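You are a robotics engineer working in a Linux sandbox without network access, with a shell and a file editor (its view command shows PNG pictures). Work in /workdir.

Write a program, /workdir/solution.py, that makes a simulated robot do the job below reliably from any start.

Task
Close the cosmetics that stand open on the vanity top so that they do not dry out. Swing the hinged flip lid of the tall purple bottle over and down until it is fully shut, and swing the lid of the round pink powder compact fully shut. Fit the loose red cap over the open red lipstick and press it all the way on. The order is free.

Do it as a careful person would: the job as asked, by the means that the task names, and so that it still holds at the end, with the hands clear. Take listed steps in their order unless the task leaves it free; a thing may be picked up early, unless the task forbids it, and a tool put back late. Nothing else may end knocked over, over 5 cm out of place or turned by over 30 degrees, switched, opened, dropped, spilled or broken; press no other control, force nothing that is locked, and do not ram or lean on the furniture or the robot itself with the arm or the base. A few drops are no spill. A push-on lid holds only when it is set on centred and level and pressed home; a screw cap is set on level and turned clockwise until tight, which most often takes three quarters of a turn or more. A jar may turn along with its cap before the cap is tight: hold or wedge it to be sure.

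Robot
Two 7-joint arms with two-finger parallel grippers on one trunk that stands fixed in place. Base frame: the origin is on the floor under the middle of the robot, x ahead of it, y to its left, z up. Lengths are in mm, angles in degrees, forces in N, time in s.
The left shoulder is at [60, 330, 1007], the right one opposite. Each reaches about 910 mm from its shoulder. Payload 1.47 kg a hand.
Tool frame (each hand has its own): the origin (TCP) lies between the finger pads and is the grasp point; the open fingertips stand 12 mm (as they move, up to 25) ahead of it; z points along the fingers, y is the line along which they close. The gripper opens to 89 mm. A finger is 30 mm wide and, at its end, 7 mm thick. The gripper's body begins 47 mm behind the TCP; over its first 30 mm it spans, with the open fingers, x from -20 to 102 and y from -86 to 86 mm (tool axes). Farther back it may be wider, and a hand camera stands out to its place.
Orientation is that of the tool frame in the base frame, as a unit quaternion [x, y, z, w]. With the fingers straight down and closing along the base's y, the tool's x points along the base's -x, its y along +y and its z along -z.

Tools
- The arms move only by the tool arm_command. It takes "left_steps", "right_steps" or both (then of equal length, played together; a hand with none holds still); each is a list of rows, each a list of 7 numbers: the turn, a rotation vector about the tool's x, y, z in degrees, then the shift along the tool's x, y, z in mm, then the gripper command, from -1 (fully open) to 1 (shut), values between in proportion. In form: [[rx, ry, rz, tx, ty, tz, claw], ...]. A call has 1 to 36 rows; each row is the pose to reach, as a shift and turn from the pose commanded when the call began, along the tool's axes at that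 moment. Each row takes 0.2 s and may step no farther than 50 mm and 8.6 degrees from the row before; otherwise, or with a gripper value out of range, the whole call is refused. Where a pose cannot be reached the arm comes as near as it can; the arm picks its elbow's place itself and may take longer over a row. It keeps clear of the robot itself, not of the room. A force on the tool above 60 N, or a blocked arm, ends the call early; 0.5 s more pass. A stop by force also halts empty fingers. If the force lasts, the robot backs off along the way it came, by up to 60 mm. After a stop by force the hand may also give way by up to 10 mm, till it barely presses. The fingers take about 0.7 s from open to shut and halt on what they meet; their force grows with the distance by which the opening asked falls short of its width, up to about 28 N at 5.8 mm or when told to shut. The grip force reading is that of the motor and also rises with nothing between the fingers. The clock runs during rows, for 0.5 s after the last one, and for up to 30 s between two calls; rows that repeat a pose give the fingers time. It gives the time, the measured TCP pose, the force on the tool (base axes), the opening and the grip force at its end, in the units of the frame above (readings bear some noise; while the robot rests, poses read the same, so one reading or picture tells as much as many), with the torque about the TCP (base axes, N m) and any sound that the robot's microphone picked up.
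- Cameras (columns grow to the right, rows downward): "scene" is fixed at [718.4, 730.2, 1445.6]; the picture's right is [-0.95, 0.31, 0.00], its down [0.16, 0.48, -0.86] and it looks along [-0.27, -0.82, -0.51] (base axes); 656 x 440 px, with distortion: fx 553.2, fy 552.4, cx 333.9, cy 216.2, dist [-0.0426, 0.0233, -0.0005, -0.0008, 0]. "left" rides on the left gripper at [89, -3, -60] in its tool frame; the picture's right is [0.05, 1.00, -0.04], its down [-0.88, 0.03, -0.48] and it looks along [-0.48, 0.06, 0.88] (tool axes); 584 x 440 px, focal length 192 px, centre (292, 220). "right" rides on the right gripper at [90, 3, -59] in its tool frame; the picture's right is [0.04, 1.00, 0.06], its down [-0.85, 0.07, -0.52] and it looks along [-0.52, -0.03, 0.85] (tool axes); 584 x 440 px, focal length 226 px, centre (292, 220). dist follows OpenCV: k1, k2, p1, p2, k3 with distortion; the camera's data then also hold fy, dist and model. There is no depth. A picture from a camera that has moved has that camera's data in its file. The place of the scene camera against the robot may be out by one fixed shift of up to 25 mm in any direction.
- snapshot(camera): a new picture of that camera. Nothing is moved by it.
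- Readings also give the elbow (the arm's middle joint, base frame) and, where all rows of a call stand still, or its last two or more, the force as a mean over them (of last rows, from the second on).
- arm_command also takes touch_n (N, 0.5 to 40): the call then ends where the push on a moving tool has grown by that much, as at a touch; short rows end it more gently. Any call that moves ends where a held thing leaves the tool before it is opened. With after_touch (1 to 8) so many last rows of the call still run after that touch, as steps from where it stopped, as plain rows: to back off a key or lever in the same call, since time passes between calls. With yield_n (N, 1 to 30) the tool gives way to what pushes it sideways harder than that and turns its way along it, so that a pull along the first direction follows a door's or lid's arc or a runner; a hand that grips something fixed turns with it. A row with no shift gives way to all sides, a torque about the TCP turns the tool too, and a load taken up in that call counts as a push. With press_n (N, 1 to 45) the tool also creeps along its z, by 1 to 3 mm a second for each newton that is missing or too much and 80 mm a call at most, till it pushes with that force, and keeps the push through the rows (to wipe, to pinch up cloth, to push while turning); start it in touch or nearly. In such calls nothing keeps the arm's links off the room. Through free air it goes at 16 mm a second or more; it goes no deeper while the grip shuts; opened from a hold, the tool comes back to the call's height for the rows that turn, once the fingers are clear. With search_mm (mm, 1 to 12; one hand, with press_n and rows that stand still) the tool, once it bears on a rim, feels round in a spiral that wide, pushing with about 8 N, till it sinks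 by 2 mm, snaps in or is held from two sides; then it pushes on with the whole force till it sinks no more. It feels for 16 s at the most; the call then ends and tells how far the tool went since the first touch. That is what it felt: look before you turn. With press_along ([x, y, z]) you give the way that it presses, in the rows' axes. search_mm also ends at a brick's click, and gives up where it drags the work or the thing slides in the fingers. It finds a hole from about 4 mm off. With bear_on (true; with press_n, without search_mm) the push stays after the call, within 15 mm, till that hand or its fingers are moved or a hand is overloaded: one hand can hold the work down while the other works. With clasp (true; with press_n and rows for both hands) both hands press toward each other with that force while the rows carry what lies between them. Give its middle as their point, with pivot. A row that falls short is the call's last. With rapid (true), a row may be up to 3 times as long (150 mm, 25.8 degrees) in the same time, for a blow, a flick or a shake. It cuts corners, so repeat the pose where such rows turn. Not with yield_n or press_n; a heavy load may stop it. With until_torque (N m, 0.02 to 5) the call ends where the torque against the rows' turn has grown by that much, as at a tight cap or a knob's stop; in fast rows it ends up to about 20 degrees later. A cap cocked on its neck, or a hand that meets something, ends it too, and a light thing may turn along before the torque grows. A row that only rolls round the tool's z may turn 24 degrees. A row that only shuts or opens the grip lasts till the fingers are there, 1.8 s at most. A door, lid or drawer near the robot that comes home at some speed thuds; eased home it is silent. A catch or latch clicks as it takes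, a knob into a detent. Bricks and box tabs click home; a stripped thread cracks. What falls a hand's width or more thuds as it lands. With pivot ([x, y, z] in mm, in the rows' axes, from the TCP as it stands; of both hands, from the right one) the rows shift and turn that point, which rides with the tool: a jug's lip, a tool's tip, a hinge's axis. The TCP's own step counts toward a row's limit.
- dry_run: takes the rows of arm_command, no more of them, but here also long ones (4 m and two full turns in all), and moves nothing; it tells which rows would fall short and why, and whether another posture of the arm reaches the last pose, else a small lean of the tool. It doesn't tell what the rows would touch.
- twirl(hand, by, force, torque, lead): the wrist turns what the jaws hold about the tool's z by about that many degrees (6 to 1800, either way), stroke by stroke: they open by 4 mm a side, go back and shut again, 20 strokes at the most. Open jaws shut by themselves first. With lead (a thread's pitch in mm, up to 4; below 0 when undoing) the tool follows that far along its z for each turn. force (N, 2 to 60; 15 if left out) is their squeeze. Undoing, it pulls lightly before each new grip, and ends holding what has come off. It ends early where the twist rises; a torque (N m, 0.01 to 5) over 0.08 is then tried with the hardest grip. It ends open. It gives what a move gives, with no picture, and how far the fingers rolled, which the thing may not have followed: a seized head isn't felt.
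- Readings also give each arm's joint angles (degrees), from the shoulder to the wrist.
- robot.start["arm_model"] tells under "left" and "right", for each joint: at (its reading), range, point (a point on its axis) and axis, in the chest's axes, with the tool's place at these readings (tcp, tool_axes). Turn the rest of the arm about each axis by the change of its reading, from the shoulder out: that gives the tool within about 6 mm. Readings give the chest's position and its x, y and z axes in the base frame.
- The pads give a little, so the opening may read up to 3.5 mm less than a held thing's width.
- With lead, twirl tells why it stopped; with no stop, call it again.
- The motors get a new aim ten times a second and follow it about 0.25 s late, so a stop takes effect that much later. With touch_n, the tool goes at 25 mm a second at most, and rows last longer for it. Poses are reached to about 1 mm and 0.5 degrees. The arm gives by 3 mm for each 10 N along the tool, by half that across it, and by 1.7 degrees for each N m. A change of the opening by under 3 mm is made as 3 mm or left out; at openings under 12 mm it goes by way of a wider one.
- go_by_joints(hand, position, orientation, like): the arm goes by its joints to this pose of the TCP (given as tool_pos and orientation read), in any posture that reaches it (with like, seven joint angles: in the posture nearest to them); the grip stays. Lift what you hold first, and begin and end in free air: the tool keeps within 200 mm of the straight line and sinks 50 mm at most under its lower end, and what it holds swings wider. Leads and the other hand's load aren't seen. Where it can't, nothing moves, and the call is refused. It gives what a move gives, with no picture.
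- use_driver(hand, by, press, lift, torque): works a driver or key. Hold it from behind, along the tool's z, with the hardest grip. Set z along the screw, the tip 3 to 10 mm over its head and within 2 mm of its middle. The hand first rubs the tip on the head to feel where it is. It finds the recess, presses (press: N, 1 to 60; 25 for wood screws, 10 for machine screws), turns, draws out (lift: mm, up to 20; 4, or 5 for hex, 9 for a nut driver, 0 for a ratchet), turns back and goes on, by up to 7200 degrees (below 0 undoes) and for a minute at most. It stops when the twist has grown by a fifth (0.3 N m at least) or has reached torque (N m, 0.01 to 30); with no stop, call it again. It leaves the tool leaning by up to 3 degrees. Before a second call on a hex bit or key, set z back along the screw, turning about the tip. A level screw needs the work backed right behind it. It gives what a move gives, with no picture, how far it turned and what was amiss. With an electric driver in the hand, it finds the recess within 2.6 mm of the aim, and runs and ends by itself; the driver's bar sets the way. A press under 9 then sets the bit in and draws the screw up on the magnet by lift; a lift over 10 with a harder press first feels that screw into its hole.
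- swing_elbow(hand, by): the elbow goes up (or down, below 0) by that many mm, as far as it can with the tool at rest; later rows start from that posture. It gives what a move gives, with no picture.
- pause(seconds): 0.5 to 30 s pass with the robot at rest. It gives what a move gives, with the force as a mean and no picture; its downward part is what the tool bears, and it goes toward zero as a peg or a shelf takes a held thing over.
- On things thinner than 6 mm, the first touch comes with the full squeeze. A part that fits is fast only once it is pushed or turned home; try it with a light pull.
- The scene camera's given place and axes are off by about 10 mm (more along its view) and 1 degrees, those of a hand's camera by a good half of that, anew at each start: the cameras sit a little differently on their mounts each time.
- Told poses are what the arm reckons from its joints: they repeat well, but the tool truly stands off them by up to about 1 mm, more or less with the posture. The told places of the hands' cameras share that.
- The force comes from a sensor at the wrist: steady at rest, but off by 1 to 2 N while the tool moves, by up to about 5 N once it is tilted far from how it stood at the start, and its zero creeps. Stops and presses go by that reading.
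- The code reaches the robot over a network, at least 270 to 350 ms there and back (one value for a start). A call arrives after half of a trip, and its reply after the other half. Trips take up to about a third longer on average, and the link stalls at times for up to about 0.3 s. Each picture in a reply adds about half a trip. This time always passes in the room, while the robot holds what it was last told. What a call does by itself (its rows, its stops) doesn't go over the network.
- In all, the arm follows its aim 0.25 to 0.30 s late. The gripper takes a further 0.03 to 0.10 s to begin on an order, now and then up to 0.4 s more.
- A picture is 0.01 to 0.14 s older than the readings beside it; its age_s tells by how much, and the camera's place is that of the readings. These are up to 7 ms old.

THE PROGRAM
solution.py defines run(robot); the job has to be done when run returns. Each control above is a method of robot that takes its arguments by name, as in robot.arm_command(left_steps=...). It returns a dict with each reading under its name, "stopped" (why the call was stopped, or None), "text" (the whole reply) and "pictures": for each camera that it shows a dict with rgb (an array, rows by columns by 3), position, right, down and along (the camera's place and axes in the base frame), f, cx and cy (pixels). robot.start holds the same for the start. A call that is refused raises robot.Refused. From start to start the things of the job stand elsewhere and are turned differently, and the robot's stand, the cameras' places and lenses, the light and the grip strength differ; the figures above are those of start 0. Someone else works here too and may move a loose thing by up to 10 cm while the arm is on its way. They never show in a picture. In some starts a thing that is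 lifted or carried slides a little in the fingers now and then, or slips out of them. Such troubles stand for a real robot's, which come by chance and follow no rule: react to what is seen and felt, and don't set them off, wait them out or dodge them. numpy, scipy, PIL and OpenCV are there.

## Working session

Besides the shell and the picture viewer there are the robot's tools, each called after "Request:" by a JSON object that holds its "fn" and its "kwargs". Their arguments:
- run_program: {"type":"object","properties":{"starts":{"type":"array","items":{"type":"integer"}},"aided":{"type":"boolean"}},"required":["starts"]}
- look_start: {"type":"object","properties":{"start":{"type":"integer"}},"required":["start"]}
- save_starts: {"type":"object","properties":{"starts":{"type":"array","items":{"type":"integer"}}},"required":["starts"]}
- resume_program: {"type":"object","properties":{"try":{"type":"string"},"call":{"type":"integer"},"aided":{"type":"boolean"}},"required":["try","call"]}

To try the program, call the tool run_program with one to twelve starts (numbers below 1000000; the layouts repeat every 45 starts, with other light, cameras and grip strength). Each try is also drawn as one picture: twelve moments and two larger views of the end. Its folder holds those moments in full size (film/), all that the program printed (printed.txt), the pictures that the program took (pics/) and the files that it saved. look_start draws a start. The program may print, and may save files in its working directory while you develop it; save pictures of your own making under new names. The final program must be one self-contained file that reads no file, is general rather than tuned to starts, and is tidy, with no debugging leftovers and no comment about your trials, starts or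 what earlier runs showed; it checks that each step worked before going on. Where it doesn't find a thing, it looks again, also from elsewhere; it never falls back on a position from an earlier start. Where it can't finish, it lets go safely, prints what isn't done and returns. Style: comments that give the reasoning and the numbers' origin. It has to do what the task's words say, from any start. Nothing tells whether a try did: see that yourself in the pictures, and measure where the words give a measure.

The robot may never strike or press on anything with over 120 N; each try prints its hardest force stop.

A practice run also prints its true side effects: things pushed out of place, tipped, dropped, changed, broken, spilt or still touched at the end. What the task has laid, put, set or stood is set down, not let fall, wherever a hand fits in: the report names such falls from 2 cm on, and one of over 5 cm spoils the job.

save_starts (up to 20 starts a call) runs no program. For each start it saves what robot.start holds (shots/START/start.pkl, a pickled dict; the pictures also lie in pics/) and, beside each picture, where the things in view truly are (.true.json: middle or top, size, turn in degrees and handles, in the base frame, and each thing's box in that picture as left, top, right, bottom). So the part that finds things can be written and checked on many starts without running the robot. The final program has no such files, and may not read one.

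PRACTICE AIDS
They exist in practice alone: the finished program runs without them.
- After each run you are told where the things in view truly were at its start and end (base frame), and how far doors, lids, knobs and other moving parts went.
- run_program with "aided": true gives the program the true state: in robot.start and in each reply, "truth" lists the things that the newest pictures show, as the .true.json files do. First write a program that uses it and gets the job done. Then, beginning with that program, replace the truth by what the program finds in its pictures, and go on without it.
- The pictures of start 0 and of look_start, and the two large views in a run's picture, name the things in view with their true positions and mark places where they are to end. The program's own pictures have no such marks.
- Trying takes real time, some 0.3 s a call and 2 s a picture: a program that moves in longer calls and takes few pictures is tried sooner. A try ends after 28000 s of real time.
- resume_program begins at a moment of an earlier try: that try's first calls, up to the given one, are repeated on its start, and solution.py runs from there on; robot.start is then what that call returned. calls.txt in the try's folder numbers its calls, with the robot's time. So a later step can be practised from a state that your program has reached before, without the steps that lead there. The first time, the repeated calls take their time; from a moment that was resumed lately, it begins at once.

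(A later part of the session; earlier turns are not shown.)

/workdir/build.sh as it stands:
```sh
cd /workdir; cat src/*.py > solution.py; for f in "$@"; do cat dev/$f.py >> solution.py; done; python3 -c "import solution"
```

```bash
cd /workdir && cat src/e_job.py
```

```text
# ---------------------------------------------------------------- the two lids

FINGERTIPS = surface_points(((-15, 15), (-7, 7), (-14, TIP)), 2)  # the shut fingers, in tool axes
# A catch takes up to 42 N at the lid's very edge, so up to 50 N where the fingers bear; the
# robot stops at 60 N.
FIRM = 56
# Places to look from (outward, left, up): as close as the fingers allow, and some 50 degrees apart.
ABOVE_COMPACT = [(10, -70, 170), (-90, 0, 160), (0, 90, 160)]
ABOVE_BOTTLE = [(-20, -70, 150), (-120, 0, 110), (-20, 100, 130)]


def fingertips_at(point, axes):
    """The pose that puts the lowest edge of the shut fingers at the point."""
    points = FINGERTIPS @ axes.T
    return point - points[points[:, 2] < points[:, 2].min() + 0.1].mean(0), axes


def pushing_pose(thing, angle, axes):
    """The pose in which the shut fingers just touch the outside of a lid at this angle."""
    hinge, along, normal = thing.lid_frame(angle)
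    position = fingertips_at(along * thing.PUSH_AT * thing.scale, axes)[0]
    points = (FINGERTIPS @ axes.T + position) / thing.scale
    out, across, off = (points @ np.c_[along, np.cross(along, normal), normal]).T
    on_lid = (np.hypot(out - thing.RADIUS, across) < thing.RADIUS) | (
        (abs(across) < 5) & (out > 0) & (out < thing.LENGTH))
    return hinge + position + normal * (thing.THICKNESS - off[on_lid].min()) * thing.scale, axes


def press_home(arm, pose):
    """Feel down toward the pose that the hand has on the shut thing, press, and lift off.

    It has caught if it clicked, or if it stays down: a catch holds a lid up by about 3 mm.
    """
    caught = arm.feel_down(shifted(pose, -UP * 9))
    if caught:
        before = arm.pose[0][2]
        arm.press(FIRM)
        if not arm.clicked:
            arm.follow([shifted(arm.pose, UP * 6)], step=3)
            caught = arm.feel_down(shifted(pose, -UP * 9)) and arm.pose[0][2] < before - 2.5
    arm.follow([shifted(arm.pose, UP * 35)], step=7)
    return caught


def push_shut(worker, thing):
    """Push a lid along its arc with the shut fingers and press it into its catch."""
    if thing.name in worker.caught and thing.angle < 4:
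        return  # it only seemed open from afar
    ahead = heading_of(thing.foot - SHOULDER)
    # The arc ends at 12 degrees, above the catch. It starts 12 mm off the lid: level with
    # it while it leans back, else along its normal.
    angles = np.linspace(max(thing.angle, 12), 12, int(abs(thing.angle) / 6) + 2)
    off = 12 * thing.lid_frame(min(angles[0], 90))[2]
    plans = []
    for turn, tilt in itertools.product(range(-75, 76, 15), range(15, 66, 10)):
        arc = [pushing_pose(thing, angle, tool_axes(ahead + turn, tilt)) for angle in angles]
        # Square to the lid, the fingers' flat side lifts it best and their edge can't slip off it.
        askew = cos(ahead + turn - thing.heading) ** 2 * (2 if thing.angle > 90 else 1)
        plans.append(Plan(askew, [shifted(arc[0], off + UP * 30), shifted(arc[0], off)] + arc))
    poses = worker.start_best(plans, worker.solids(thing), 0).poses
    worker.confirm(thing)
    worker.arm.clicked = False
    worker.arm.follow(poses[1:], step=8)
    thing.state[4] = 0
    if not press_home(worker.arm, pushing_pose(thing, 0, poses[0][1])):
        raise Setback(f"the {thing.name}'s lid did not catch")
    worker.caught.add(thing.name)


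def swing_by_pinch(worker, compact):
    """Take the compact's lid between the fingers and turn it most of the way down.

    Its hinge is stiffer than its grip on the marble, so a push on the upright lid would
    only slide it away. A held lid presses the pan onto the top instead.
    """
    arm, radius = worker.arm, compact.RADIUS * compact.scale

    def pinch(angle, slant, side, back=0):
        hinge, along, normal = compact.lid_frame(angle)
        z = np.cross(along, normal) * sin(slant) - along * cos(slant)
        middle = hinge + along * radius + normal * compact.THICKNESS / 2
        # The fingertips go 18 mm in over the lid's rim.
        return middle - z * (radius - 18 + TIP + back), np.c_[np.cross(side * normal, z), side * normal, z]

    plans = []
    for slant, side, end in itertools.product(range(-60, 61, 10), (1, -1), (42, 50, 58, 66)):
        arc = [pinch(angle, slant, side) for angle in np.linspace(compact.angle, end, 14)]
        plans.append(Plan(((end - 42) / 14) ** 2,
                          [pinch(compact.angle, slant, side, 40), *arc, pinch(end, slant, side, 35)], end))
    _, poses, end, _ = worker.start_best(plans, worker.solids(compact) + compact.solids()[:1], 30)
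    arm.set_opening(30)
    worker.confirm(compact)
    arm.follow(poses[1:2], step=10)
    try:
        arm.set_opening(0)
        if abs(arm.opening - compact.THICKNESS) > 4.5:
            raise Setback("the fingers missed the compact's lid")
        arm.follow(poses[2:-1])
        compact.state[4] = end
    finally:
        arm.set_opening(20)
        arm.follow([shifted(arm.pose, -35 * arm.pose[1][:, 2])], step=10)


def close_compact(worker):
    compact = worker.thing(Compact)
    worker.inspect(compact, 25, ABOVE_COMPACT)
    if compact.angle > 68:
        swing_by_pinch(worker, compact)
    push_shut(worker, compact)


def close_bottle(worker):
    bottle = worker.thing(Bottle)
    worker.inspect(bottle, Bottle.NECK, ABOVE_BOTTLE)
    push_shut(worker, bottle)


# ---------------------------------------------------------------- the lipstick

AROUND_CAP = 36  # an opening that leaves 8 mm on each side of the cap
CLOSE_BY = [(-80, -30, 150), (-20, 80, 150)]  # places to look from: outward, left, up
CLEAR_OF_TIP = Lipstick.HEIGHT + 14
TURNS = np.arange(-104, 105, 8)  # the hand's headings to try, against the way from the shoulder
BY_THE_SIDES, BY_THE_ENDS = (0, 180), (90, 270)  # a lying cap's turns against the hand


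class Hold:
    """How the cap sits in the fingers: the hand's tilt at which it can rest on the top, and the
    spot it then rests on, in tool axes. A lying cap also has a turn against the hand's heading."""

    def __init__(self, tilt, spot=None, turn=None):
        self.tilt, self.turn, axes = tilt, turn, tool_axes(0, tilt)
        # As a rule the pads' middle, 12 mm ahead of the TCP, is 30 mm above the mouth.
        self.spot = UP * 12 - UP @ axes * 30 if spot is None else spot
        self.points = self.cap(np.zeros(3), 0).parts()[0][0] @ axes + self.spot
        self.width = Cap.HEIGHT if turn in BY_THE_ENDS else 2 * Cap.RADIUS
        self.opening = round(self.width + AROUND_CAP - 2 * Cap.RADIUS)
        self.end = None  # where the picture showed the cap's far end when it was taken

    def pose(self, spot, heading):
        """The hand's pose, with this heading, that has the cap on the spot."""
        axes = tool_axes(heading, self.tilt)
        return spot - axes @ self.spot, axes

    def cap(self, spot, heading):
        return Cap(spot) if self.turn is None else Cap.lying_on(spot, heading - self.turn)

    def place(self, pose):
        """The spot and the heading that go with a pose of the hand."""
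        return pose[0] + pose[1] @ self.spot, heading_of(pose[1][:, 1]) + 90

    def far_end(self, view):
        """The pixel at which the cap's colour ends beyond the fingertips."""
        pixels = view.project(self.points @ view.pose[1].T + view.pose[0])
        end = pixels[pixels[:, 1].argmin()]
        offsets, _ = Cap.measure(view, end + corners(range(-4, 5, 2), [0]), np.tile([0, -1], (5, 1)), 12)
        return end - [0, np.median(offsets)]

    def has_slid(self, view):
        """Whether that end has moved by over two pixels, or about a millimetre. Something red
        behind the cap seems to move it too, but leaves an edge, a step of a fifth, where it was."""
        strip = self.end + corners(range(-3, 4), np.arange(-1.5, 1.6, 0.5)).reshape(7, -1, 2)
        colours = np.log(sample(view.rgb, strip).mean(0) + 8)
        step = np.linalg.norm(colours[2:] - colours[:-2], axis=1).max()
        return abs(self.far_end(view) - self.end)[1] > 2 and step < 0.2


def grip(worker, cap, hold):
    """Shut the fingers on the cap and lift it."""
    arm = worker.arm
    arm.set_opening(0)
    if abs(arm.opening - hold.width) < 4:
        worker.hold = hold
        hold.end = hold.far_end(worker.look())
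        del worker.things[cap.name]
    else:
        arm.set_opening(hold.opening)
    arm.follow([shifted(arm.pose, UP * 45)], step=12)
    check_grip(worker)


def check_grip(worker):
    """The fingers are told to shut, so they do as soon as the cap is gone."""
    if worker.arm.opening < 2 * Cap.RADIUS - 4:
        worker.hold = None
    if not worker.hold:
        raise Setback("the cap is not in the fingers")


def let_go(worker, thing):
    worker.arm.set_opening(worker.hold.opening)
    worker.hold, worker.things[thing.name] = None, thing
    worker.arm.follow([shifted(worker.arm.pose, UP * 50)], step=12)


def lying_grasp(cap, tilt, turn=0):
    """A plan to take a lying cap, with the fingers' lowest edge 3 mm above the top.

    For a quarter turn to leave the mouth down and the hand above the top, the hand has to
    begin leaning over the closed end by 20 degrees or more, with the camera underneath.
    Otherwise the cap can only be laid down elsewhere.
    """
    axes, stands, depth = tool_axes(cap.heading + turn, tilt), turn == 0 and tilt <= -20, Cap.RADIUS - 3
    # For standing it up, the slanted pads cross its axis round a point 32 mm from the mouth.
    along = 32 - depth * cos(2 * tilt) / sin(2 * tilt) if stands else Cap.HEIGHT / 2
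    pose = fingertips_at(cap.foot + cap.axis * along - UP * depth, axes)
    hold = Hold(tilt + 90, (cap.foot - pose[0]) @ axes) if stands else Hold(tilt, (cap.spot - pose[0]) @ axes, turn)
    return Plan(0 if stands else 15, [shifted(pose, UP * height) for height in (45, 25, 8)], (hold, pose))


def put_down(worker):
    """Set the cap on the nearest free spot that is well in from the top's edges."""
    check_grip(worker)
    arm, hold, solids = worker.arm, worker.hold, worker.solids()
    near, facing = hold.place(arm.pose)
    spots = worker.vanity.to_base(corners(range(45, 226, 30), range(75, 286, 30), [0]))
    on_top = solids[1:]
    room = np.minimum(distances(spots, on_top), 60)
    places = [(np.linalg.norm((spot - near)[:2]) / 100 + (60 - free) / 10 + abs(turn) / 60, spot, facing + turn)
              for spot, free in zip(spots, room) if free > 30 for turn in range(-180, 180, 20)]
    if hold.turn is not None:  # lay it only where it can be taken for standing up
        grasps = [Plan(cost, lying_grasp(hold.cap(*place), -25).poses, place) for cost, *place in places]
        places = [(plan.cost, *plan.note) for plan in worker.rated(grasps, on_top, AROUND_CAP, least=14)]
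    plans = [Plan(cost, [hold.pose(spot + UP * height, heading) for height in (45, 8)])
             for cost, spot, heading in places]
    poses = worker.start_best(plans, solids, hold.opening).poses
    check_grip(worker)
    landed = arm.feel_down(shifted(poses[-1], -UP * 16))
    check_grip(worker)
    if not landed:
        raise Setback("the cap found no footing")
    let_go(worker, hold.cap(*hold.place(arm.pose)))


def find_mouth(worker, cap):
    """Look at a lying cap's ends and turn its model round if the mouth is at the other one."""
    views = worker.inspect(cap, 0, CLOSE_BY)
    along = level(cap.heading - heading_of(cap.foot - SHOULDER))
    for side in (-1, 1):
        with contextlib.suppress(Setback):  # one end may be out of sight
            views.append(worker.look_from(cap.middle, side * along * 130 + UP * 130))
    votes = 0
    for view, side in itertools.product([view.without(worker.others(cap)) for view in views], (-1, 1)):
        end = cap.middle + side * cap.axis * Cap.HEIGHT / 2
        facing = unit(view.origin - end) @ cap.axis * side
        # Light falls on the mouth's lower lip but not far inside, whereas the closed end darkens downward.
        pixels = view.project(end + np.outer([-7, 2], UP))
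        lip, centre = np.log(sample(view.rgb[..., 0], pixels) + 8)
        votes += sample(view.free, pixels).min() * max(facing - 0.3, 0) * side * (centre - lip)
    if votes < 0:
        cap.state = Cap.lying_on(cap.spot, cap.heading + 180).state


def right_cap(worker, cap):
    """Take a lying cap and stand it on its mouth, or else lay it so that this can be done next."""
    find_mouth(worker, cap)
    for turns in (BY_THE_SIDES, BY_THE_ENDS):  # if it has rolled up against something, only its ends are free
        plans = [lying_grasp(cap, tilt, turn) for tilt in range(-35, 66, 5) for turn in turns]
        opening = plans[0].note[0].opening
        if worker.rated(plans, worker.solids(cap), opening):
            break
    hold, pose = worker.start_best(plans, worker.solids(cap), opening).note
    worker.arm.set_opening(opening)
    worker.confirm(cap)
    worker.arm.follow([pose], step=5)
    grip(worker, cap, hold)
    put_down(worker)


def fitting_plans(worker, lipstick):
    """The workable ways to bring the cap over the lipstick, the best first; each notes its hold and heading."""
    ahead, plans = heading_of(lipstick.foot - SHOULDER), []
    for hold, heading in itertools.product(map(Hold, range(10, 71, 5)), ahead + TURNS):
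        # The hand stops so far short that the camera sees the lipstick past the cap; with some
        # to spare, unless that would hold the cap out over the floor.
        at_edge = not worker.vanity.is_under(lipstick.foot - level(heading) * 70)
        short = max(20 if at_edge else 50, 1.8 * hold.tilt - 35)
        offsets = UP * CLEAR_OF_TIP - level(heading) * short, UP * CLEAR_OF_TIP, UP * Lipstick.SEAT
        plans.append(Plan(0, [hold.pose(lipstick.foot + offset, heading) for offset in offsets], (hold, heading)))
    return worker.rated(plans, worker.solids(lipstick, worker.thing(Cap)), AROUND_CAP)


def make_room(worker, lipstick):
    """Where the tall bottle bars the way to the lipstick, take it by the neck and set it 4 cm
    aside. That is done only once, as it has to stay within 5 cm of its place."""
    arm, bottle, plans = worker.arm, worker.thing(Bottle), []
    if worker.made_room or bottle.name not in worker.caught:
        raise worker.cramped("the hand does not fit in over the lipstick")
    worker.inspect(bottle, Bottle.NECK, ABOVE_BOTTLE)
    foot, solids, opening = bottle.foot, worker.solids(bottle), 2 * Bottle.RADIUS + 20
    for shift in [level(heading) * 40 for heading in range(0, 360, 20)]:
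        bottle.state[:3] = foot + shift
        fittings = distances(bottle.parts()[0][0], solids[1:]).min() > 5 and fitting_plans(worker, lipstick)
        for turn, tilt in itertools.product(TURNS[::2], range(25, 66, 10)) if fittings else ():
            axes = tool_axes(heading_of(foot - SHOULDER) + turn, tilt)
            neck = fingertips_at(foot + UP * (Bottle.NECK - 7), axes)
            on_tab = (axes[:, 1] @ level(bottle.heading)) ** 2  # a pad on the thumb tab might lift the lid
            plans.append(Plan(fittings[0].cost + 4 * on_tab,
                              [shifted(neck, by) for by in (UP * 45, 0, UP * 6, shift + UP * 6)], shift))
    bottle.state[:3] = foot
    _, poses, shift, _ = worker.start_best(plans, solids, opening)
    arm.set_opening(opening)
    worker.confirm(bottle)
    arm.follow(poses[1:2], step=10)
    try:
        arm.set_opening(0)
        if abs(arm.opening - 2 * Bottle.RADIUS) > 5:
            raise Setback("the fingers missed the bottle's neck")
        worker.made_room = True
        arm.follow(poses[2:], step=4)
        arm.feel_down(shifted(poses[1], shift - UP * 4))
        bottle.state[:3] += shift
    finally:
        arm.set_opening(opening)
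        arm.follow([shifted(arm.pose, UP * 45)], step=10)


def take_cap(worker, cap, fittings):
    """Pick the cap up with a tilt that suits one of the fitting plans; gives those that it suits."""
    views, picks = worker.inspect(cap, 20, CLOSE_BY[::-1]), []
    for hold, best in {plan.note[0]: plan for plan in reversed(fittings)}.items():
        for heading in heading_of(cap.foot - SHOULDER) + TURNS:
            poses = [hold.pose(cap.foot + UP * height, heading) for height in (45, 0, 20, 45)]
            picks.append(Plan(best.cost + abs(heading - best.note[1]) / 60, poses, hold, best.poses))
    _, poses, hold, _ = worker.start_best(picks, worker.solids(cap), AROUND_CAP)
    worker.arm.set_opening(AROUND_CAP)
    planned = cap.foot
    cap.fit(views + [worker.confirm(cap)], worker.others(cap), [5, 5, 2, 0, 0, 0])
    worker.arm.follow([shifted(poses[1], cap.foot - planned)], step=10)
    grip(worker, cap, hold)
    return [plan._replace(cost=0) for plan in fittings if plan.note[0] is hold]


def lower_over_sleeve(worker, foot, axes):
    """Lower the cap onto its seat. It clears the lipstick itself by 1.5 mm but the sleeve by
    only 0.3 mm, so it may land on the sleeve's rim; the torque then tells on which side."""
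    arm, aim = worker.arm, foot.copy()

    def at(height):
        return aim + UP * height - axes @ worker.hold.spot, axes

    def mouth():
        return worker.hold.place(arm.pose)[0]

    for height in (Lipstick.HEIGHT + 8, Lipstick.HEIGHT + 2, Lipstick.HEIGHT - 6):
        if arm.follow([at(height)], step=3, touch_n=3):
            raise Setback("the cap met the lipstick's tip")
        check_grip(worker)
    for _ in range(10):
        # Short hops from above take up the joints' slack, which is 2 mm after a reversal.
        for height in (Lipstick.RIM + 7.5, Lipstick.RIM + 4.5):
            arm.follow([at(height)], step=3)
        touched = arm.feel_down(at(Lipstick.SEAT - 7))
        check_grip(worker)
        if not touched:
            raise Moved("the lipstick is not under the cap")
        landing = mouth()
        if landing[2] - foot[2] < Lipstick.RIM - 5:
            return
        load = arm.press(14, travel=3)  # enough to ease it over the rim's rounded edge
        if landing[2] - mouth()[2] > 3:
            aim[:2] = landing[:2]
            arm.feel_down(at(Lipstick.SEAT - 7))
            return
        twist = load[3:] - np.cross(mouth() - arm.pose[0], load[:3])
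        aim[:2] = (landing + 0.7 * unit(np.cross(UP, twist)))[:2]
        arm.follow([shifted(arm.pose, UP * 10)], step=5)
    raise Setback("the cap did not go over the sleeve")


def fit_cap(worker, lipstick, plans):
    """Carry the cap over, put it on and press it for as long as the fingers' friction allows."""
    arm = worker.arm
    poses = worker.start_best(plans, worker.solids(lipstick), AROUND_CAP).poses
    check_grip(worker)
    if worker.hold.has_slid(worker.confirm(lipstick)) and worker.slides < 3:  # after that, touch has to do
        worker.slides += 1
        raise Setback("the cap has slid in the fingers")
    arm.follow(poses[1:2], step=10)
    arm.clicked = False
    try:
        lower_over_sleeve(worker, lipstick.foot, poses[1][1])
    except Setback:
        arm.follow([shifted(arm.pose, UP * (poses[1][0] - arm.pose[0]))], step=5)
        raise
    arm.press(49, travel=5)
    del worker.things[lipstick.name]
    let_go(worker, Capped(lipstick.foot))
    return arm.clicked


def press_cap(worker, capped):
    """Press a cap that sits loosely on its seat from above, with the shut fingers."""
    ahead = heading_of(capped.foot - SHOULDER)
    plans = [Plan(0, [fingertips_at(capped.top + UP * height, tool_axes(ahead + turn, tilt)) for height in (30, 10, 0)])
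             for turn, tilt in itertools.product(range(-80, 81, 8), range(20, 71, 10))]
    poses = worker.start_best(plans, worker.solids(capped), 0).poses
    worker.confirm(capped)
    worker.arm.clicked = False
    worker.arm.follow(poses[1:2], step=5)
    if not press_home(worker.arm, poses[2]):
        raise Setback("the cap did not snap on")


def close_lipstick(worker):
    if Capped.name in worker.things:
        capped = worker.thing(Capped)
        worker.inspect(capped, 40, CLOSE_BY)
        if capped.gap < 8:
            return press_cap(worker, capped)
        # It is perched on the sleeve's rim, from where it can be picked as from the top.
        del worker.things[capped.name]
        worker.things.update({Lipstick.name: Lipstick(capped.foot), Cap.name: Cap(capped.top - UP * Cap.HEIGHT)})
    lipstick = worker.thing(Lipstick)
    for _ in range(2):
        if worker.thing(Cap).lying:
            right_cap(worker, worker.thing(Cap))
            worker.withdraw()  # turning the cap over winds the joints up
    if worker.thing(Cap).lying:
        raise Setback("the cap could not be stood up")
    worker.inspect(lipstick, 30, CLOSE_BY)
    while not (fittings := fitting_plans(worker, lipstick)):
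        make_room(worker, lipstick)
    if not fit_cap(worker, lipstick, take_cap(worker, worker.thing(Cap), fittings)):
        raise Setback("the fingers slid before the cap snapped on")


# ---------------------------------------------------------------- the job

# The compact goes first, since its raised lid is in the way of the rest.
STEPS = {Compact.name: close_compact, Bottle.name: close_bottle, Lipstick.name: close_lipstick}
TRIES = 6


def looks_open(thing):
    """Seen from afar, a lid's angle is good to about 3 degrees."""
    return isinstance(thing, Lipstick) or thing.angle > 9


def run(robot):
    worker = Worker(robot)
    closed, tries, alarm = set(), collections.Counter(), False
    for _ in range(TRIES * len(STEPS)):
        try:
            if not worker.vanity:
                worker.find_vanity()
            if worker.hold and not alarm:
                put_down(worker)
            worker.withdraw()
            # If a fresh look finds all as it was, the alarm was false and mustn't bar the step again.
            worker.wary = worker.survey() or not alarm
            if worker.hold:
                put_down(worker)
            closed -= {name for name, thing in worker.things.items() if looks_open(thing)}
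            todo = [name for name in STEPS if name not in closed and tries[name] < TRIES]
            if not todo:
                break
            for name in sorted(todo, key=lambda name: tries[name] // 2):  # a stubborn one lets the others by
                tries[name] += 1
                STEPS[name](worker)
                closed.add(name)
                worker.wary, alarm = True, False
                worker.withdraw()
        except Setback as setback:
            print(f"Setback: {setback}.")
            alarm = isinstance(setback, Moved)
    with contextlib.suppress(Setback):
        if worker.hold:
            put_down(worker)
    with contextlib.suppress(Setback):
        if worker.vanity:
            worker.withdraw()
    for name in STEPS:
        print(f"The {name} is closed." if name in closed else f"Not done: the {name} is not surely closed.")
```

```bash
cd /workdir && cat src/a_geometry.py src/c_motion.py
```

```text
"""Close the flip-lid bottle, the powder compact and the lipstick on the vanity top.

The left arm does all the work, since the towel rack bars the right one's way. Its hand
camera finds the vanity and the things on it: simple solid models are fitted to their
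outlines in pictures from several sides. Every move is first checked against these models.

Lengths are in mm, angles in degrees and forces in N, in the base frame unless said otherwise.
"""
import collections
import contextlib
import copy
import functools
import itertools

import cv2
import numpy as np
from scipy.optimize import least_squares, minimize
from scipy.spatial.transform import Rotation

UP = np.array([0.0, 0.0, 1.0])


class Setback(Exception):
    """A step did not work out; it may be tried again after a fresh look."""


class Moved(Setback):
    """A picture does not show a thing where it was."""


# ---------------------------------------------------------------- geometry

def unit(v):
    return v / np.linalg.norm(v, axis=-1, keepdims=True)


def sin(degrees):
    return np.sin(np.radians(degrees))


def cos(degrees):
    return np.cos(np.radians(degrees))


def level(heading):
    """The level unit vector with this heading."""
    return np.array([cos(heading), sin(heading), 0.0])


def heading_of(v):
    return np.degrees(np.arctan2(v[1], v[0]))


def rotation(vector):
    """The matrix of a rotation vector given in degrees."""
    return cv2.Rodrigues(np.radians(np.asarray(vector, float)))[0]


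def turn_between(axes, other):
    """The rotation vector, in the first frame's own axes, that leads to the other frame."""
    return Rotation.from_matrix(axes.T @ other).as_rotvec(degrees=True)


def tool_axes(heading, tilt, roll=0.0):
    """Fingers tilted from straight down toward a heading; without roll the camera is on top."""
    z = level(heading) * sin(tilt) - UP * cos(tilt)
    x = level(heading) * cos(tilt) + UP * sin(tilt)
    return np.column_stack([x, np.cross(z, x), z]) @ rotation(UP * roll)


def shifted(pose, by):
    """A pose is a pair of a position and a matrix whose columns are the tool's axes."""
    return pose[0] + by, pose[1]


def twisted(pose, twist):
    """A twist is a small turn about the origin followed by a shift."""
    turn = rotation(twist[:3])
    return turn @ pose[0] + twist[3:], turn @ pose[1]


def stacked(poses):
    return np.array([p for p, _ in poses]), np.array([r for _, r in poses])


def subdivide(poses, step, turn):
    """The path after its first pose, in straight steps no longer than step and turn."""
    out = []
    for (p0, r0), (p1, r1) in zip(poses, poses[1:]):
        spin = turn_between(r0, r1)
        n = int(max(np.linalg.norm(p1 - p0) / step, np.linalg.norm(spin) / turn)) + 1
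        out += [(p0 + (p1 - p0) * k / n, r0 @ rotation(spin * k / n)) for k in range(1, n + 1)]
    return out


def rings(*profile):
    """Points round the z axis, one circle for each (radius, height)."""
    a = np.arange(0, 360, 10)
    return np.vstack([np.c_[r * cos(a), r * sin(a), np.full(len(a), z)] for r, z in profile])


def corners(*box):
    """The corners of a box given as its x, y and z ranges."""
    return np.array(list(itertools.product(*box)), float)


# ---------------------------------------------------------------- the hand's shape

FULL_OPENING = 89.0
TIP = 24.5  # the fingertips' lead over the TCP when nearly shut


def hand_boxes(opening):
    """Boxes in tool axes that enclose the hand: the given sizes, the rest read off pictures."""
    half = opening / 2
    # The fingers swing on 55 mm links, so they draw back from 25 to 12 mm as they open.
    tip = np.sqrt(55 ** 2 - (half - 8.5) ** 2) - 30
    one_side = [
        ((-15, 15), (half, half + 7), (tip - 14, tip)),  # fingertip
        ((-15, 15), (half, half + 12), (tip - 38, tip - 14)),  # finger
        ((-15, 15), (half + 2, half + 22), (tip - 54, tip - 38)),  # finger's root
        ((-15, 15), (half + 5, half + 35), (tip - 72, tip - 54)),  # inner link
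        ((-9, 9), (35, 62 + 0.54 * half), (-95, tip - 68)),  # outer link
    ]
    other_side = [(x, (-y[1], -y[0]), z) for x, y, z in one_side]
    return one_side + other_side + [
        ((-20, 20), (-50, 50), (-77, -47)),  # body, front
        ((-33, 33), (-50, 50), (-150, -77)),  # body, back
        ((-60, -30), (-20, 20), (-117, -76)),  # box under the body
        ((76, 114), (-19, 19), (-92, -52)),  # camera, with the play of its mount
        ((35, 80), (-6, 6), (-115, -75)),  # camera's bracket
    ]


# ---------------------------------------------------------------- the arm

SHOULDER = np.array([60.0, 330.0, 1007.0])


class Arm:
    """Moves one hand through absolute poses and keeps its latest readings."""

    def __init__(self, robot, side):
        self.robot, self.side, self.chain = robot, side, Chain(robot.start, side)
        # An offset of the first joint turns all the world alike, one of the last is part of the camera's mount.
        self.offsets = np.zeros(5)
        self.asked_opening = FULL_OPENING
        self.clicked = False
        self.read(robot.start)

    def call(self, control, **arguments):
        try:
            return getattr(self.robot, control)(**arguments)
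        except self.robot.Refused as refusal:
            raise Setback(f"{control} was refused: {refusal}") from refusal

    def read(self, reply):
        def get(name):
            return np.array(reply[f"{self.side}_{name}"], float)

        self.told = get("tool_pos"), Rotation.from_quat(get("orientation")).as_matrix()
        self.wrench = np.r_[get("wrist_force"), 1000 * get("torque")]
        self.opening, self.joints = float(get("gripper_width")), get("joint angles")
        self.twists = self.chain.twists(self.joints)[1:6]
        self.clicked |= any(line.startswith("heard") and ("click" in line or "snap" in line)
                            for line in reply["text"].splitlines())
        return reply

    @property
    def pose(self):
        return twisted(self.told, self.offsets @ self.twists)

    def rows(self, poses, commanded=None):
        """Rows count from the commanded pose; with no load, the measured one stands in for it."""
        position, axes = commanded or self.pose
        claw = 1 - 2 * self.asked_opening / FULL_OPENING
        return {f"{self.side}_steps": [np.r_[turn_between(axes, r), (p - position) @ axes, claw].tolist()
                                       for p, r in poses]}

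    def command(self, poses, commanded=None, **options):
        return self.read(self.call("arm_command", **self.rows(poses, commanded), **options))

    def can_follow(self, poses):
        return "would fall short" not in self.call("dry_run", **self.rows(poses))["text"]

    def follow(self, poses, step=35.0, **options):
        """Go through the poses; True if a touch that was asked for ended the move."""
        path = subdivide([self.pose] + poses, step, 7.5)
        for first in range(0, len(path), 36):
            reply = self.command(path[first:first + 36], **options)
            if reply["stopped"] and "as was asked" in reply["stopped"]:
                return True
            if reply["stopped"]:
                raise Setback(reply["stopped"])
        if np.linalg.norm(self.pose[0] - path[-1][0]) > 8:
            raise Setback("the arm fell short")
        return False

    def feel_down(self, pose):
        """Creep toward the pose until something bears the hand; False if nothing does. The force
        reading wanders in motion, so a touch counts only when it recurs at the same height."""
        last = np.inf
        while self.follow([pose], step=2, touch_n=2.5):
            if self.pose[0][2] > last - 1:
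                return True
            last = self.pose[0][2]
        return False

    def go_by_joints(self, pose, like):
        self.read(self.call("go_by_joints", hand=self.side, position=pose[0].tolist(), like=like.tolist(),
                            orientation=Rotation.from_matrix(pose[1]).as_quat().tolist()))

    def settle(self):
        """The hand still creeps by half a millimetre when a move's reply comes."""
        self.read(self.call("pause", seconds=0.5))

    def set_opening(self, opening):
        if opening != self.asked_opening:
            self.asked_opening = opening
            self.command([self.pose])

    def press(self, limit, travel=8):
        """From a touch, press down harder by stages until a click, the limit of force or that
        of travel; then take the load off. Gives the last load read, as force and torque.

        The arm is a soft, skew spring of about 1 N/mm: aimed straight down it would wander off
        sideways and tip the work over. So each stage aims along the give that the last one showed.
        """
        touch, rest = self.pose, self.wrench
        aim, borne = touch, 0
        give = np.array([0, 0, 0, 0, 0, -0.7])  # turn and shift for each newton

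        def loaded(force):
            return np.r_[touch[0][:2], self.pose[0][2]] + give[3:] * force, touch[1] @ rotation(give[:3] * force)

        for force in np.linspace(7, limit, round(limit / 7)):
            if np.linalg.norm(give[3:]) * force < 33:
                poses, borne = [loaded((borne + force) / 2), loaded(force)], force
            else:
                # An arm left 40 mm short of its aim counts as blocked, so deeper pushes are brief.
                poses = [loaded(borne + (force - borne) * share) for share in (0, 0.5, 1, 1, 1, 0.5, 0)]
            aim = self.pose if self.command(poses, aim)["stopped"] else poses[-1]
            load = self.wrench - rest
            if self.clicked or touch[0][2] - self.pose[0][2] > travel:
                break
            if load[2] > 0.4 * borne:
                give = np.r_[turn_between(self.pose[1], aim[1]), aim[0] - self.pose[0]] / load[2]
        self.command(subdivide([aim, loaded(0)], 8, 4), aim)
        return load


class Chain:
    """An arm's kinematics, worked out for many postures at once."""

    def __init__(self, start, side):
        model, chest = start["arm_model"][side], np.array(start["chest axes"])
        self.at, self.limits = np.array(model["at"]), np.array(model["range"]).T
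        self.points = np.array([*model["point"], model["tcp"]]) @ chest + start["chest position"]
        self.axes = unit(np.array(model["axis"]) @ chest)
        self.tool = Rotation.from_matrix((np.array(model["tool_axes"]) @ chest).T).as_matrix()

    def place(self, joints):
        """The joints' points followed by the TCP, the joints' axes, and the tool's axes."""
        turns = Rotation.from_rotvec(((joints - self.at)[..., None] * self.axes).reshape(-1, 3), degrees=True)
        frames = np.stack(list(itertools.accumulate(turns.as_matrix().reshape(-1, 7, 3, 3).swapaxes(0, 1), np.matmul)))
        links = np.einsum("jnab,jb->nja", frames, np.diff(self.points, axis=0))
        points = self.points[0] + np.pad(links, ((0, 0), (1, 0), (0, 0))).cumsum(1)
        return points, np.einsum("jnab,jb->nja", frames, self.axes), frames[-1] @ self.tool

    def twists(self, joints):
        """How the hand moves for one degree of each joint."""
        points, spins, _ = self.place(joints[None])
        return np.c_[spins[0], np.radians(np.cross(points[0, :7], spins[0]))]

    def toward(self, joints, poses, steps):
        """Bring each posture to its pose by the least joint motion, which is what the robot does."""
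        positions, axes = stacked(poses)
        for _ in range(steps):
            points, spins, tool = self.place(joints)
            # Lengths count in units of 300 mm, about a link, to weigh as much as radians.
            miss = np.c_[(positions - points[:, -1]) / 300,
                         Rotation.from_matrix(axes @ tool.swapaxes(1, 2)).as_rotvec()]
            effect = np.dstack([np.cross(spins, points[:, -1:] - points[:, :-1]) / 300, spins])
            damped = effect.swapaxes(1, 2) @ effect + 1e-3 * np.eye(6)
            change = np.degrees(effect @ np.linalg.solve(damped, miss[..., None]))[..., 0]
            joints = joints + change / np.maximum(abs(change).max(1, keepdims=True) / 20, 1)
        return joints

    def natural(self, poses):
        """Postures for the poses, come to from facing them with the elbow up."""
        return self.toward(np.array([[-heading_of(p - SHOULDER), -10, 0, 100, 0, 60, 0] for p, _ in poses]), poses, 16)

    def along(self, joints, path):
        """The postures that the arm passes through when it follows a finely divided path."""
        postures = itertools.accumulate(path, lambda last, pose: self.toward(last, [pose], 2), initial=joints[None])
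        return np.vstack(list(postures)[1:])

    def strain(self, joints, poses):
        """Below 0 when easy. Over 1 when the pose is missed, the arm (649 mm from shoulder to
        wrist) all but straight, a joint within 5 degrees of its end or the wrist about to flip."""
        points = self.place(joints)[0]
        return np.max([np.linalg.norm(points[:, -1] - stacked(poses)[0], axis=1) - 1,
                       (np.linalg.norm(points[:, 5] - points[:, 0], axis=1) - 590) / 50,
                       (30 - abs(np.clip(joints, *self.limits)[:, None] - self.limits).min((1, 2))) / 25,
                       (abs(joints[:, 4]) - 60) / 60], axis=0)

    def room(self, joints, solids):
        """The distance from the solids of forearm and wrist, taken as a string of 55 mm balls."""
        points, spins, tool = self.place(joints)
        elbow, wrist, tcp = points[:, 3], points[:, 5], points[:, 7]
        balls = [elbow + (wrist - elbow) * share for share in np.linspace(0, 1, 8)]
        balls += [wrist + spins[:, 5] * aside for aside in (-35, 35)]
        balls += [tcp - tool[:, :, 2] * behind for behind in (150, 190, 230, 260)]
        return distances(np.stack(balls, 1), solids).min(1) - 55


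# ---------------------------------------------------------------- keeping clear

def surface_points(box, spacing):
    ticks = [np.linspace(low, high, int((high - low) / spacing) + 2) for low, high in box]
    grid = np.array(list(itertools.product(*ticks)))
    return grid[((grid == grid.min(0)) | (grid == grid.max(0))).any(1)]


@functools.lru_cache(maxsize=None)
def hand_points(opening):
    return np.vstack([surface_points(box, 14) for box in hand_boxes(opening)])


def distances(points, solids):
    """Each point's distance from the nearest solid; 0 inside one."""
    flat = points.reshape(-1, 3).T.astype(np.float32)
    least = np.inf
    for middle, frame, half_sizes, rounding in solids:
        local = frame.T.astype(np.float32) @ flat - (middle @ frame).astype(np.float32)[:, None]
        x, y, z = np.maximum(abs(local) - np.float32(half_sizes - [rounding, rounding, 0])[:, None], 0)
        least = np.minimum(least, np.maximum(np.sqrt(x * x + y * y) - float(rounding), 0) ** 2 + z * z)
    return np.sqrt(least).reshape(points.shape[:-1])


def hand_room(poses, solids, opening, load=()):
    """For each pose, the distance from the solids of the hand and of the points it carries."""
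    positions, axes = stacked(poses)
    local = np.vstack([hand_points(round(opening)), *load])
    return distances(local @ axes.swapaxes(1, 2) + positions[:, None], solids).min(1)
```

```bash
cd /workdir && sh build.sh && wc -l solution.py && awk 'length>120' solution.py | head; grep -n "print(" solution.py; grep -n -i -E "truth|open\(|pickle|debug|trial|earlier run|start [0-9]|TODO" solution.py | head; python3 -m pyflakes solution.py 2>&1 | head; md5sum solution.py
```

```text
1677 solution.py
1668:            print(f"Setback: {setback}.")
1677:        print(f"The {name} is closed." if name in closed else f"Not done: the {name} is not surely closed.")
1638:def looks_open(thing):
1657:            closed -= {name for name, thing in worker.things.items() if looks_open(thing)}
1658:            todo = [name for name in STEPS if name not in closed and tries[name] < TRIES]
1659:            if not todo:
1661:            for name in sorted(todo, key=lambda name: tries[name] // 2):  # a stubborn one lets the others by
python3.13: No module named pyflakes
4cf76480be7ec90742d33615575d1a8f  solution.py
```

Request:
{"fn": "run_program", "kwargs": {"starts": [38,39,40,41,42,43,44]}}

```text
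start 38: the program ran to its end; ended at 258 s after 169 calls; force stops 0; side effects: none; picture: runs/028_start38/film.png
truly, at the start (base frame, mm): body mist flip lid middle [822.0, 118.0, 1012.0], turned to 141.2 degrees (shut 0.0, open 150.0); compact lid middle [599.0, 140.0, 873.0], turned to 94.9 degrees (shut 0.0, open 120.0); lipstick middle [711.0, 111.0, 859.0], turned -25.0 degrees; lipstick cap middle [598.0, -30.0, 848.0], turned -132.0 degrees; powder compact middle [615.0, 99.0, 831.0], turned 21.0 degrees
truly, at the end (base frame, mm): body mist flip lid middle [801.0, 92.0, 1008.0], turned to -0.0 degrees (shut 0.0, open 150.0); compact lid middle [614.0, 99.0, 841.0], turned to -0.0 degrees (shut 0.0, open 120.0); lipstick middle [711.0, 111.0, 859.0], turned -26.0 degrees; powder compact middle [614.0, 99.0, 831.0], turned 21.0 degrees; lipstick cap middle [711.0, 111.0, 876.0], turned -164.0 degrees
truly, parts that move: body mist flip lid turns from 0 (shut) to 150 (open) degrees: 141.2 at the start, -0 to 141.2 on the way, -0 at the end; compact lid turns from 0 (shut) to 120 (open) degrees: 94.9 at the start, -0 to 94.9 on the way, -0 at the end; face wash pump slides from 0 (shut) to 14 (open) mm: -0 at the start, -0 to -0 on the way, -0 at the end; daily lotion pump slides from 0 (shut) to 14 (open) mm: -0 at the start, -0 to -0 on the way, -0 at the end; far vanity top drawer slides from 0 (shut) to 379 (open) mm: 0 at the start, 0 to 0 on the way, 0 at the end; sink faucet lever turns from 0 (shut) to 30 (open) degrees: -0 at the start, -0 to -0 on the way, -0 at the end; sink drain rod slides from 0 (shut) to 16 (open) mm: -0 at the start, -0 to -0 on the way, -0 at the end; sink stopper slides from 0 (shut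) to 16 (open) mm: 0 at the start, 0 to 0 on the way, 0 at the end
The compact is closed.
The bottle is closed.
The lipstick is closed.

start 39: the program ran to its end; ended at 314 s after 202 calls; force stops 0; side effects: none; picture: runs/028_start39/film.png
truly, at the start (base frame, mm): body mist flip lid middle [764.0, 124.0, 997.0], turned to 137.3 degrees (shut 0.0, open 150.0); compact lid middle [634.0, 194.0, 856.0], turned to 90.4 degrees (shut 0.0, open 120.0); lipstick middle [689.0, 112.0, 843.0], turned 19.0 degrees
truly, at the end (base frame, mm): body mist flip lid middle [782.0, 97.0, 992.0], turned to -0.0 degrees (shut 0.0, open 150.0); compact lid middle [621.0, 158.0, 825.0], turned to -0.0 degrees (shut 0.0, open 120.0); lipstick middle [690.0, 111.0, 843.0], turned 28.0 degrees; lipstick cap middle [690.0, 111.0, 861.0], turned 113.0 degrees
truly, parts that move: body mist flip lid turns from 0 (shut) to 150 (open) degrees: 137.3 at the start, -0 to 137.3 on the way, -0 at the end; compact lid turns from 0 (shut) to 120 (open) degrees: 90.4 at the start, -0 to 91 on the way, -0 at the end; face wash pump slides from 0 (shut) to 14 (open) mm: -0 at the start, -0 to -0 on the way, -0 at the end; hand soap pump slides from 0 (shut) to 14 (open) mm: -0 at the start, -0 to -0 on the way, -0 at the end; daily lotion pump slides from 0 (shut) to 14 (open) mm: -0 at the start, -0 to -0 on the way, -0 at the end; far vanity top drawer slides from 0 (shut) to 379 (open) mm: 0 at the start, 0 to 0 on the way, 0 at the end; sink faucet lever turns from 0 (shut) to 30 (open) degrees: -0 at the start, -0 to -0 on the way, -0 at the end; sink drain rod slides from 0 (shut) to 16 (open) mm: -0 at the start, -0 to -0 on the way, -0 at the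 end
Setback: the fingers slid before the cap snapped on.
The compact is closed.
The bottle is closed.
The lipstick is closed.

start 40: the program ran to its end; ended at 246 s after 164 calls; force stops 0; side effects: none; picture: runs/028_start40/film.png
truly, at the start (base frame, mm): body mist flip lid middle [679.0, 146.0, 1006.0], turned to 130.0 degrees (shut 0.0, open 150.0); compact lid middle [579.0, 217.0, 866.0], turned to 93.7 degrees (shut 0.0, open 120.0); lipstick middle [561.0, 67.0, 850.0], turned -104.0 degrees; lipstick cap middle [554.0, -23.0, 839.0], turned -166.0 degrees; powder compact middle [576.0, 171.0, 822.0], turned -3.0 degrees
truly, at the end (base frame, mm): body mist flip lid middle [686.0, 116.0, 998.0], turned to -0.0 degrees (shut 0.0, open 150.0); compact lid middle [576.0, 173.0, 832.0], turned to -0.0 degrees (shut 0.0, open 120.0); lipstick middle [562.0, 66.0, 850.0], turned -105.0 degrees; lipstick cap middle [562.0, 66.0, 867.0], turned 178.0 degrees; body mist bottle middle [686.0, 117.0, 906.0], turned 14.0 degrees; face wash pump middle [789.0, 128.0, 975.0], slid to -0.0 (shut 0.0, open 14.0); powder compact middle [576.0, 173.0, 822.0], turned -3.0 degrees
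truly, parts that move: body mist flip lid turns from 0 (shut) to 150 (open) degrees: 130 at the start, -0 to 130 on the way, -0 at the end; compact lid turns from 0 (shut) to 120 (open) degrees: 93.7 at the start, -0 to 93.7 on the way, -0 at the end; face wash pump slides from 0 (shut) to 14 (open) mm: -0 at the start, -0 to -0 on the way, -0 at the end; hand soap pump slides from 0 (shut) to 14 (open) mm: -0 at the start, -0 to -0 on the way, -0 at the end; daily lotion pump slides from 0 (shut) to 14 (open) mm: -0 at the start, -0 to -0 on the way, -0 at the end; sink faucet lever turns from 0 (shut) to 30 (open) degrees: -0 at the start, -0 to -0 on the way, -0 at the end; far vanity top drawer slides from 0 (shut) to 379 (open) mm: -0 at the start, -0 to -0 on the way, -0 at the end; sink drain rod slides from 0 (shut) to 16 (open) mm: -0 at the start, -0 to -0 on the way, -0 at the end
The compact is closed.
The bottle is closed.
The lipstick is closed.

start 41: the program ran to its end; ended at 255 s after 163 calls; force stops 0; side effects: none; picture: runs/028_start41/film.png
truly, at the start (base frame, mm): body mist flip lid middle [794.0, 139.0, 1007.0], turned to 138.5 degrees (shut 0.0, open 150.0); compact lid middle [657.0, 217.0, 865.0], turned to 92.1 degrees (shut 0.0, open 120.0); lipstick middle [703.0, 165.0, 853.0], turned 75.0 degrees
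truly, at the end (base frame, mm): body mist flip lid middle [819.0, 118.0, 1002.0], turned to -0.0 degrees (shut 0.0, open 150.0); compact lid middle [624.0, 194.0, 834.0], turned to -0.0 degrees (shut 0.0, open 120.0); lipstick middle [703.0, 164.0, 853.0], turned 76.0 degrees; lipstick cap middle [703.0, 164.0, 871.0], turned -166.0 degrees; powder compact middle [624.0, 194.0, 825.0], turned -57.0 degrees
truly, parts that move: body mist flip lid turns from 0 (shut) to 150 (open) degrees: 138.5 at the start, 0 to 138.5 on the way, -0 at the end; compact lid turns from 0 (shut) to 120 (open) degrees: 92.1 at the start, -0 to 92.7 on the way, -0 at the end; face wash pump slides from 0 (shut) to 14 (open) mm: -0 at the start, -0 to -0 on the way, -0 at the end; far vanity top drawer slides from 0 (shut) to 379 (open) mm: 0 at the start, 0 to 0 on the way, 0 at the end; sink faucet lever turns from 0 (shut) to 30 (open) degrees: -0 at the start, -0 to -0 on the way, -0 at the end; daily lotion pump slides from 0 (shut) to 14 (open) mm: -0 at the start, -0 to -0 on the way, -0 at the end; sink drain rod slides from 0 (shut) to 16 (open) mm: -0 at the start, -0 to -0 on the way, -0 at the end; sink stopper slides from 0 (shut) to 16 (open) mm: 0 at the start, 0 to 0 on the way, 0 at the end
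The compact is closed.
The bottle is closed.
The lipstick is closed.

start 42: the program ran to its end; ended at 309 s after 202 calls; force stops 0; side effects: none; picture: runs/028_start42/film.png
truly, at the start (base frame, mm): body mist flip lid middle [742.0, 235.0, 1011.0], turned to 123.5 degrees (shut 0.0, open 150.0); compact lid middle [531.0, 272.0, 864.0], turned to 92.3 degrees (shut 0.0, open 120.0); lipstick middle [634.0, 142.0, 853.0], turned -45.0 degrees; lipstick cap middle [516.0, 140.0, 842.0], turned -135.0 degrees; powder compact middle [532.0, 233.0, 825.0], turned 2.0 degrees
truly, at the end (base frame, mm): body mist flip lid middle [755.0, 208.0, 1002.0], turned to -0.0 degrees (shut 0.0, open 150.0); compact lid middle [532.0, 232.0, 834.0], turned to -0.0 degrees (shut 0.0, open 120.0); lipstick middle [637.0, 141.0, 853.0], turned -43.0 degrees; lipstick cap middle [637.0, 141.0, 871.0], turned -141.0 degrees; powder compact middle [532.0, 232.0, 825.0], turned 2.0 degrees; body mist bottle middle [755.0, 209.0, 909.0], turned 26.0 degrees; face wash pump middle [835.0, 245.0, 979.0], slid to -0.0 (shut 0.0, open 14.0); hand towel middle [782.0, -18.0, 963.0], its own corners [[893.0, 20.0, 807.0], [651.0, -26.0, 831.0], [678.0, -54.0, 810.0], [918.0, -10.0, 843.0]], 11% lying open
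truly, parts that move: body mist flip lid turns from 0 (shut) to 150 (open) degrees: 123.5 at the start, -0 to 123.5 on the way, -0 at the end; compact lid turns from 0 (shut) to 120 (open) degrees: 92.3 at the start, -0 to 92.6 on the way, -0 at the end; face wash pump slides from 0 (shut) to 14 (open) mm: -0 at the start, -0 to -0 on the way, -0 at the end; hand soap pump slides from 0 (shut) to 14 (open) mm: -0 at the start, -0 to -0 on the way, -0 at the end; daily lotion pump slides from 0 (shut) to 14 (open) mm: -0 at the start, -0 to -0 on the way, -0 at the end; far vanity top drawer slides from 0 (shut) to 379 (open) mm: 0 at the start, 0 to 0 on the way, 0 at the end; sink faucet lever turns from 0 (shut) to 30 (open) degrees: -0 at the start, -0 to -0 on the way, -0 at the end; sink drain rod slides from 0 (shut) to 16 (open) mm: -0 at the start, -0 to -0 on the way, -0 at the end
Setback: the fingers slid before the cap snapped on.
The compact is closed.
The bottle is closed.
The lipstick is closed.

start 43: the program ran to its end; ended at 236 s after 161 calls; force stops 0; side effects: none; picture: runs/028_start43/film.png
truly, at the start (base frame, mm): body mist flip lid middle [743.0, 157.0, 1008.0], turned to 130.0 degrees (shut 0.0, open 150.0); compact lid middle [554.0, 257.0, 864.0], turned to 107.4 degrees (shut 0.0, open 120.0); lipstick middle [692.0, 11.0, 852.0], turned 156.0 degrees; lipstick cap middle [513.0, 113.0, 841.0], turned -157.0 degrees; hand towel middle [745.0, -86.0, 962.0], its own corners [[860.0, -60.0, 806.0], [614.0, -80.0, 830.0], [638.0, -110.0, 809.0], [881.0, -93.0, 842.0]], 11% lying open
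truly, at the end (base frame, mm): body mist flip lid middle [750.0, 128.0, 1001.0], turned to -0.0 degrees (shut 0.0, open 150.0); compact lid middle [536.0, 208.0, 834.0], turned to -0.0 degrees (shut 0.0, open 120.0); lipstick middle [692.0, 10.0, 852.0], turned 155.0 degrees; powder compact middle [536.0, 208.0, 824.0], turned -21.0 degrees; face wash pump middle [823.0, 193.0, 978.0], slid to -0.0 (shut 0.0, open 14.0); body mist bottle middle [750.0, 128.0, 908.0], turned 14.0 degrees; hand towel middle [745.0, -86.0, 962.0], its own corners [[860.0, -60.0, 806.0], [614.0, -80.0, 830.0], [638.0, -110.0, 809.0], [881.0, -93.0, 842.0]], 11% lying open; lipstick cap middle [692.0, 10.0, 870.0], turned -158.0 degrees
truly, parts that move: body mist flip lid turns from 0 (shut) to 150 (open) degrees: 130 at the start, -0 to 130 on the way, -0 at the end; compact lid turns from 0 (shut) to 120 (open) degrees: 107.4 at the start, -0 to 107.4 on the way, -0 at the end; face wash pump slides from 0 (shut) to 14 (open) mm: -0 at the start, -0 to -0 on the way, -0 at the end; daily lotion pump slides from 0 (shut) to 14 (open) mm: -0 at the start, -0 to -0 on the way, -0 at the end; hand soap pump slides from 0 (shut) to 14 (open) mm: -0 at the start, -0 to -0 on the way, -0 at the end; far vanity top drawer slides from 0 (shut) to 379 (open) mm: 0 at the start, 0 to 0 on the way, 0 at the end; sink faucet lever turns from 0 (shut) to 30 (open) degrees: -0 at the start, -0 to -0 on the way, -0 at the end; sink drain rod slides from 0 (shut) to 16 (open) mm: -0 at the start, -0 to -0 on the way, -0 at the end
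The compact is closed.
The bottle is closed.
The lipstick is closed.

start 44: the program ran to its end; ended at 260 s after 167 calls; force stops 0; side effects: none; picture: runs/028_start44/film.png
truly, at the start (base frame, mm): body mist flip lid middle [804.0, 121.0, 1000.0], turned to 137.9 degrees (shut 0.0, open 150.0); compact lid middle [637.0, 186.0, 859.0], turned to 100.0 degrees (shut 0.0, open 120.0); lipstick middle [563.0, -41.0, 846.0], turned -112.0 degrees
truly, at the end (base frame, mm): body mist flip lid middle [781.0, 98.0, 995.0], turned to -0.0 degrees (shut 0.0, open 150.0); compact lid middle [669.0, 150.0, 828.0], turned to -0.0 degrees (shut 0.0, open 120.0); lipstick middle [563.0, -41.0, 846.0], turned -114.0 degrees; lipstick cap middle [563.0, -41.0, 864.0], turned -164.0 degrees
truly, parts that move: body mist flip lid turns from 0 (shut) to 150 (open) degrees: 137.9 at the start, -0 to 137.9 on the way, -0 at the end; compact lid turns from 0 (shut) to 120 (open) degrees: 100 at the start, -0 to 100.2 on the way, -0 at the end; face wash pump slides from 0 (shut) to 14 (open) mm: -0 at the start, -0 to -0 on the way, -0 at the end; far vanity top drawer slides from 0 (shut) to 379 (open) mm: 0 at the start, 0 to 0 on the way, 0 at the end; daily lotion pump slides from 0 (shut) to 14 (open) mm: -0 at the start, -0 to -0 on the way, -0 at the end; sink faucet lever turns from 0 (shut) to 30 (open) degrees: -0 at the start, -0 to -0 on the way, -0 at the end; sink drain rod slides from 0 (shut) to 16 (open) mm: -0 at the start, -0 to -0 on the way, -0 at the end; sink stopper slides from 0 (shut) to 16 (open) mm: 0 at the start, 0 to 0 on the way, 0 at the end
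The compact is closed.
The bottle is closed.
The lipstick is closed.
```

```bash
cd /workdir; ls runs/028_start39 | head; head -5 runs/028_start39/calls.txt | cut -c1-200; for s in 38 39 40 41 42 43 44; do echo "$s: $(grep -c -i -E 'click|snap[^s]' runs/028_start$s/calls.txt)"; done
```

```text
calls.txt
film
film.png
pics
printed.txt
solution.py
1 1.2 s pause
2 4.7 s arm_command
3 5.0 s dry_run
4 6.5 s arm_command
5 10.3 s go_by_joints
38: 0
39: 0
40: 0
41: 0
42: 0
43: 0
44: 0
```

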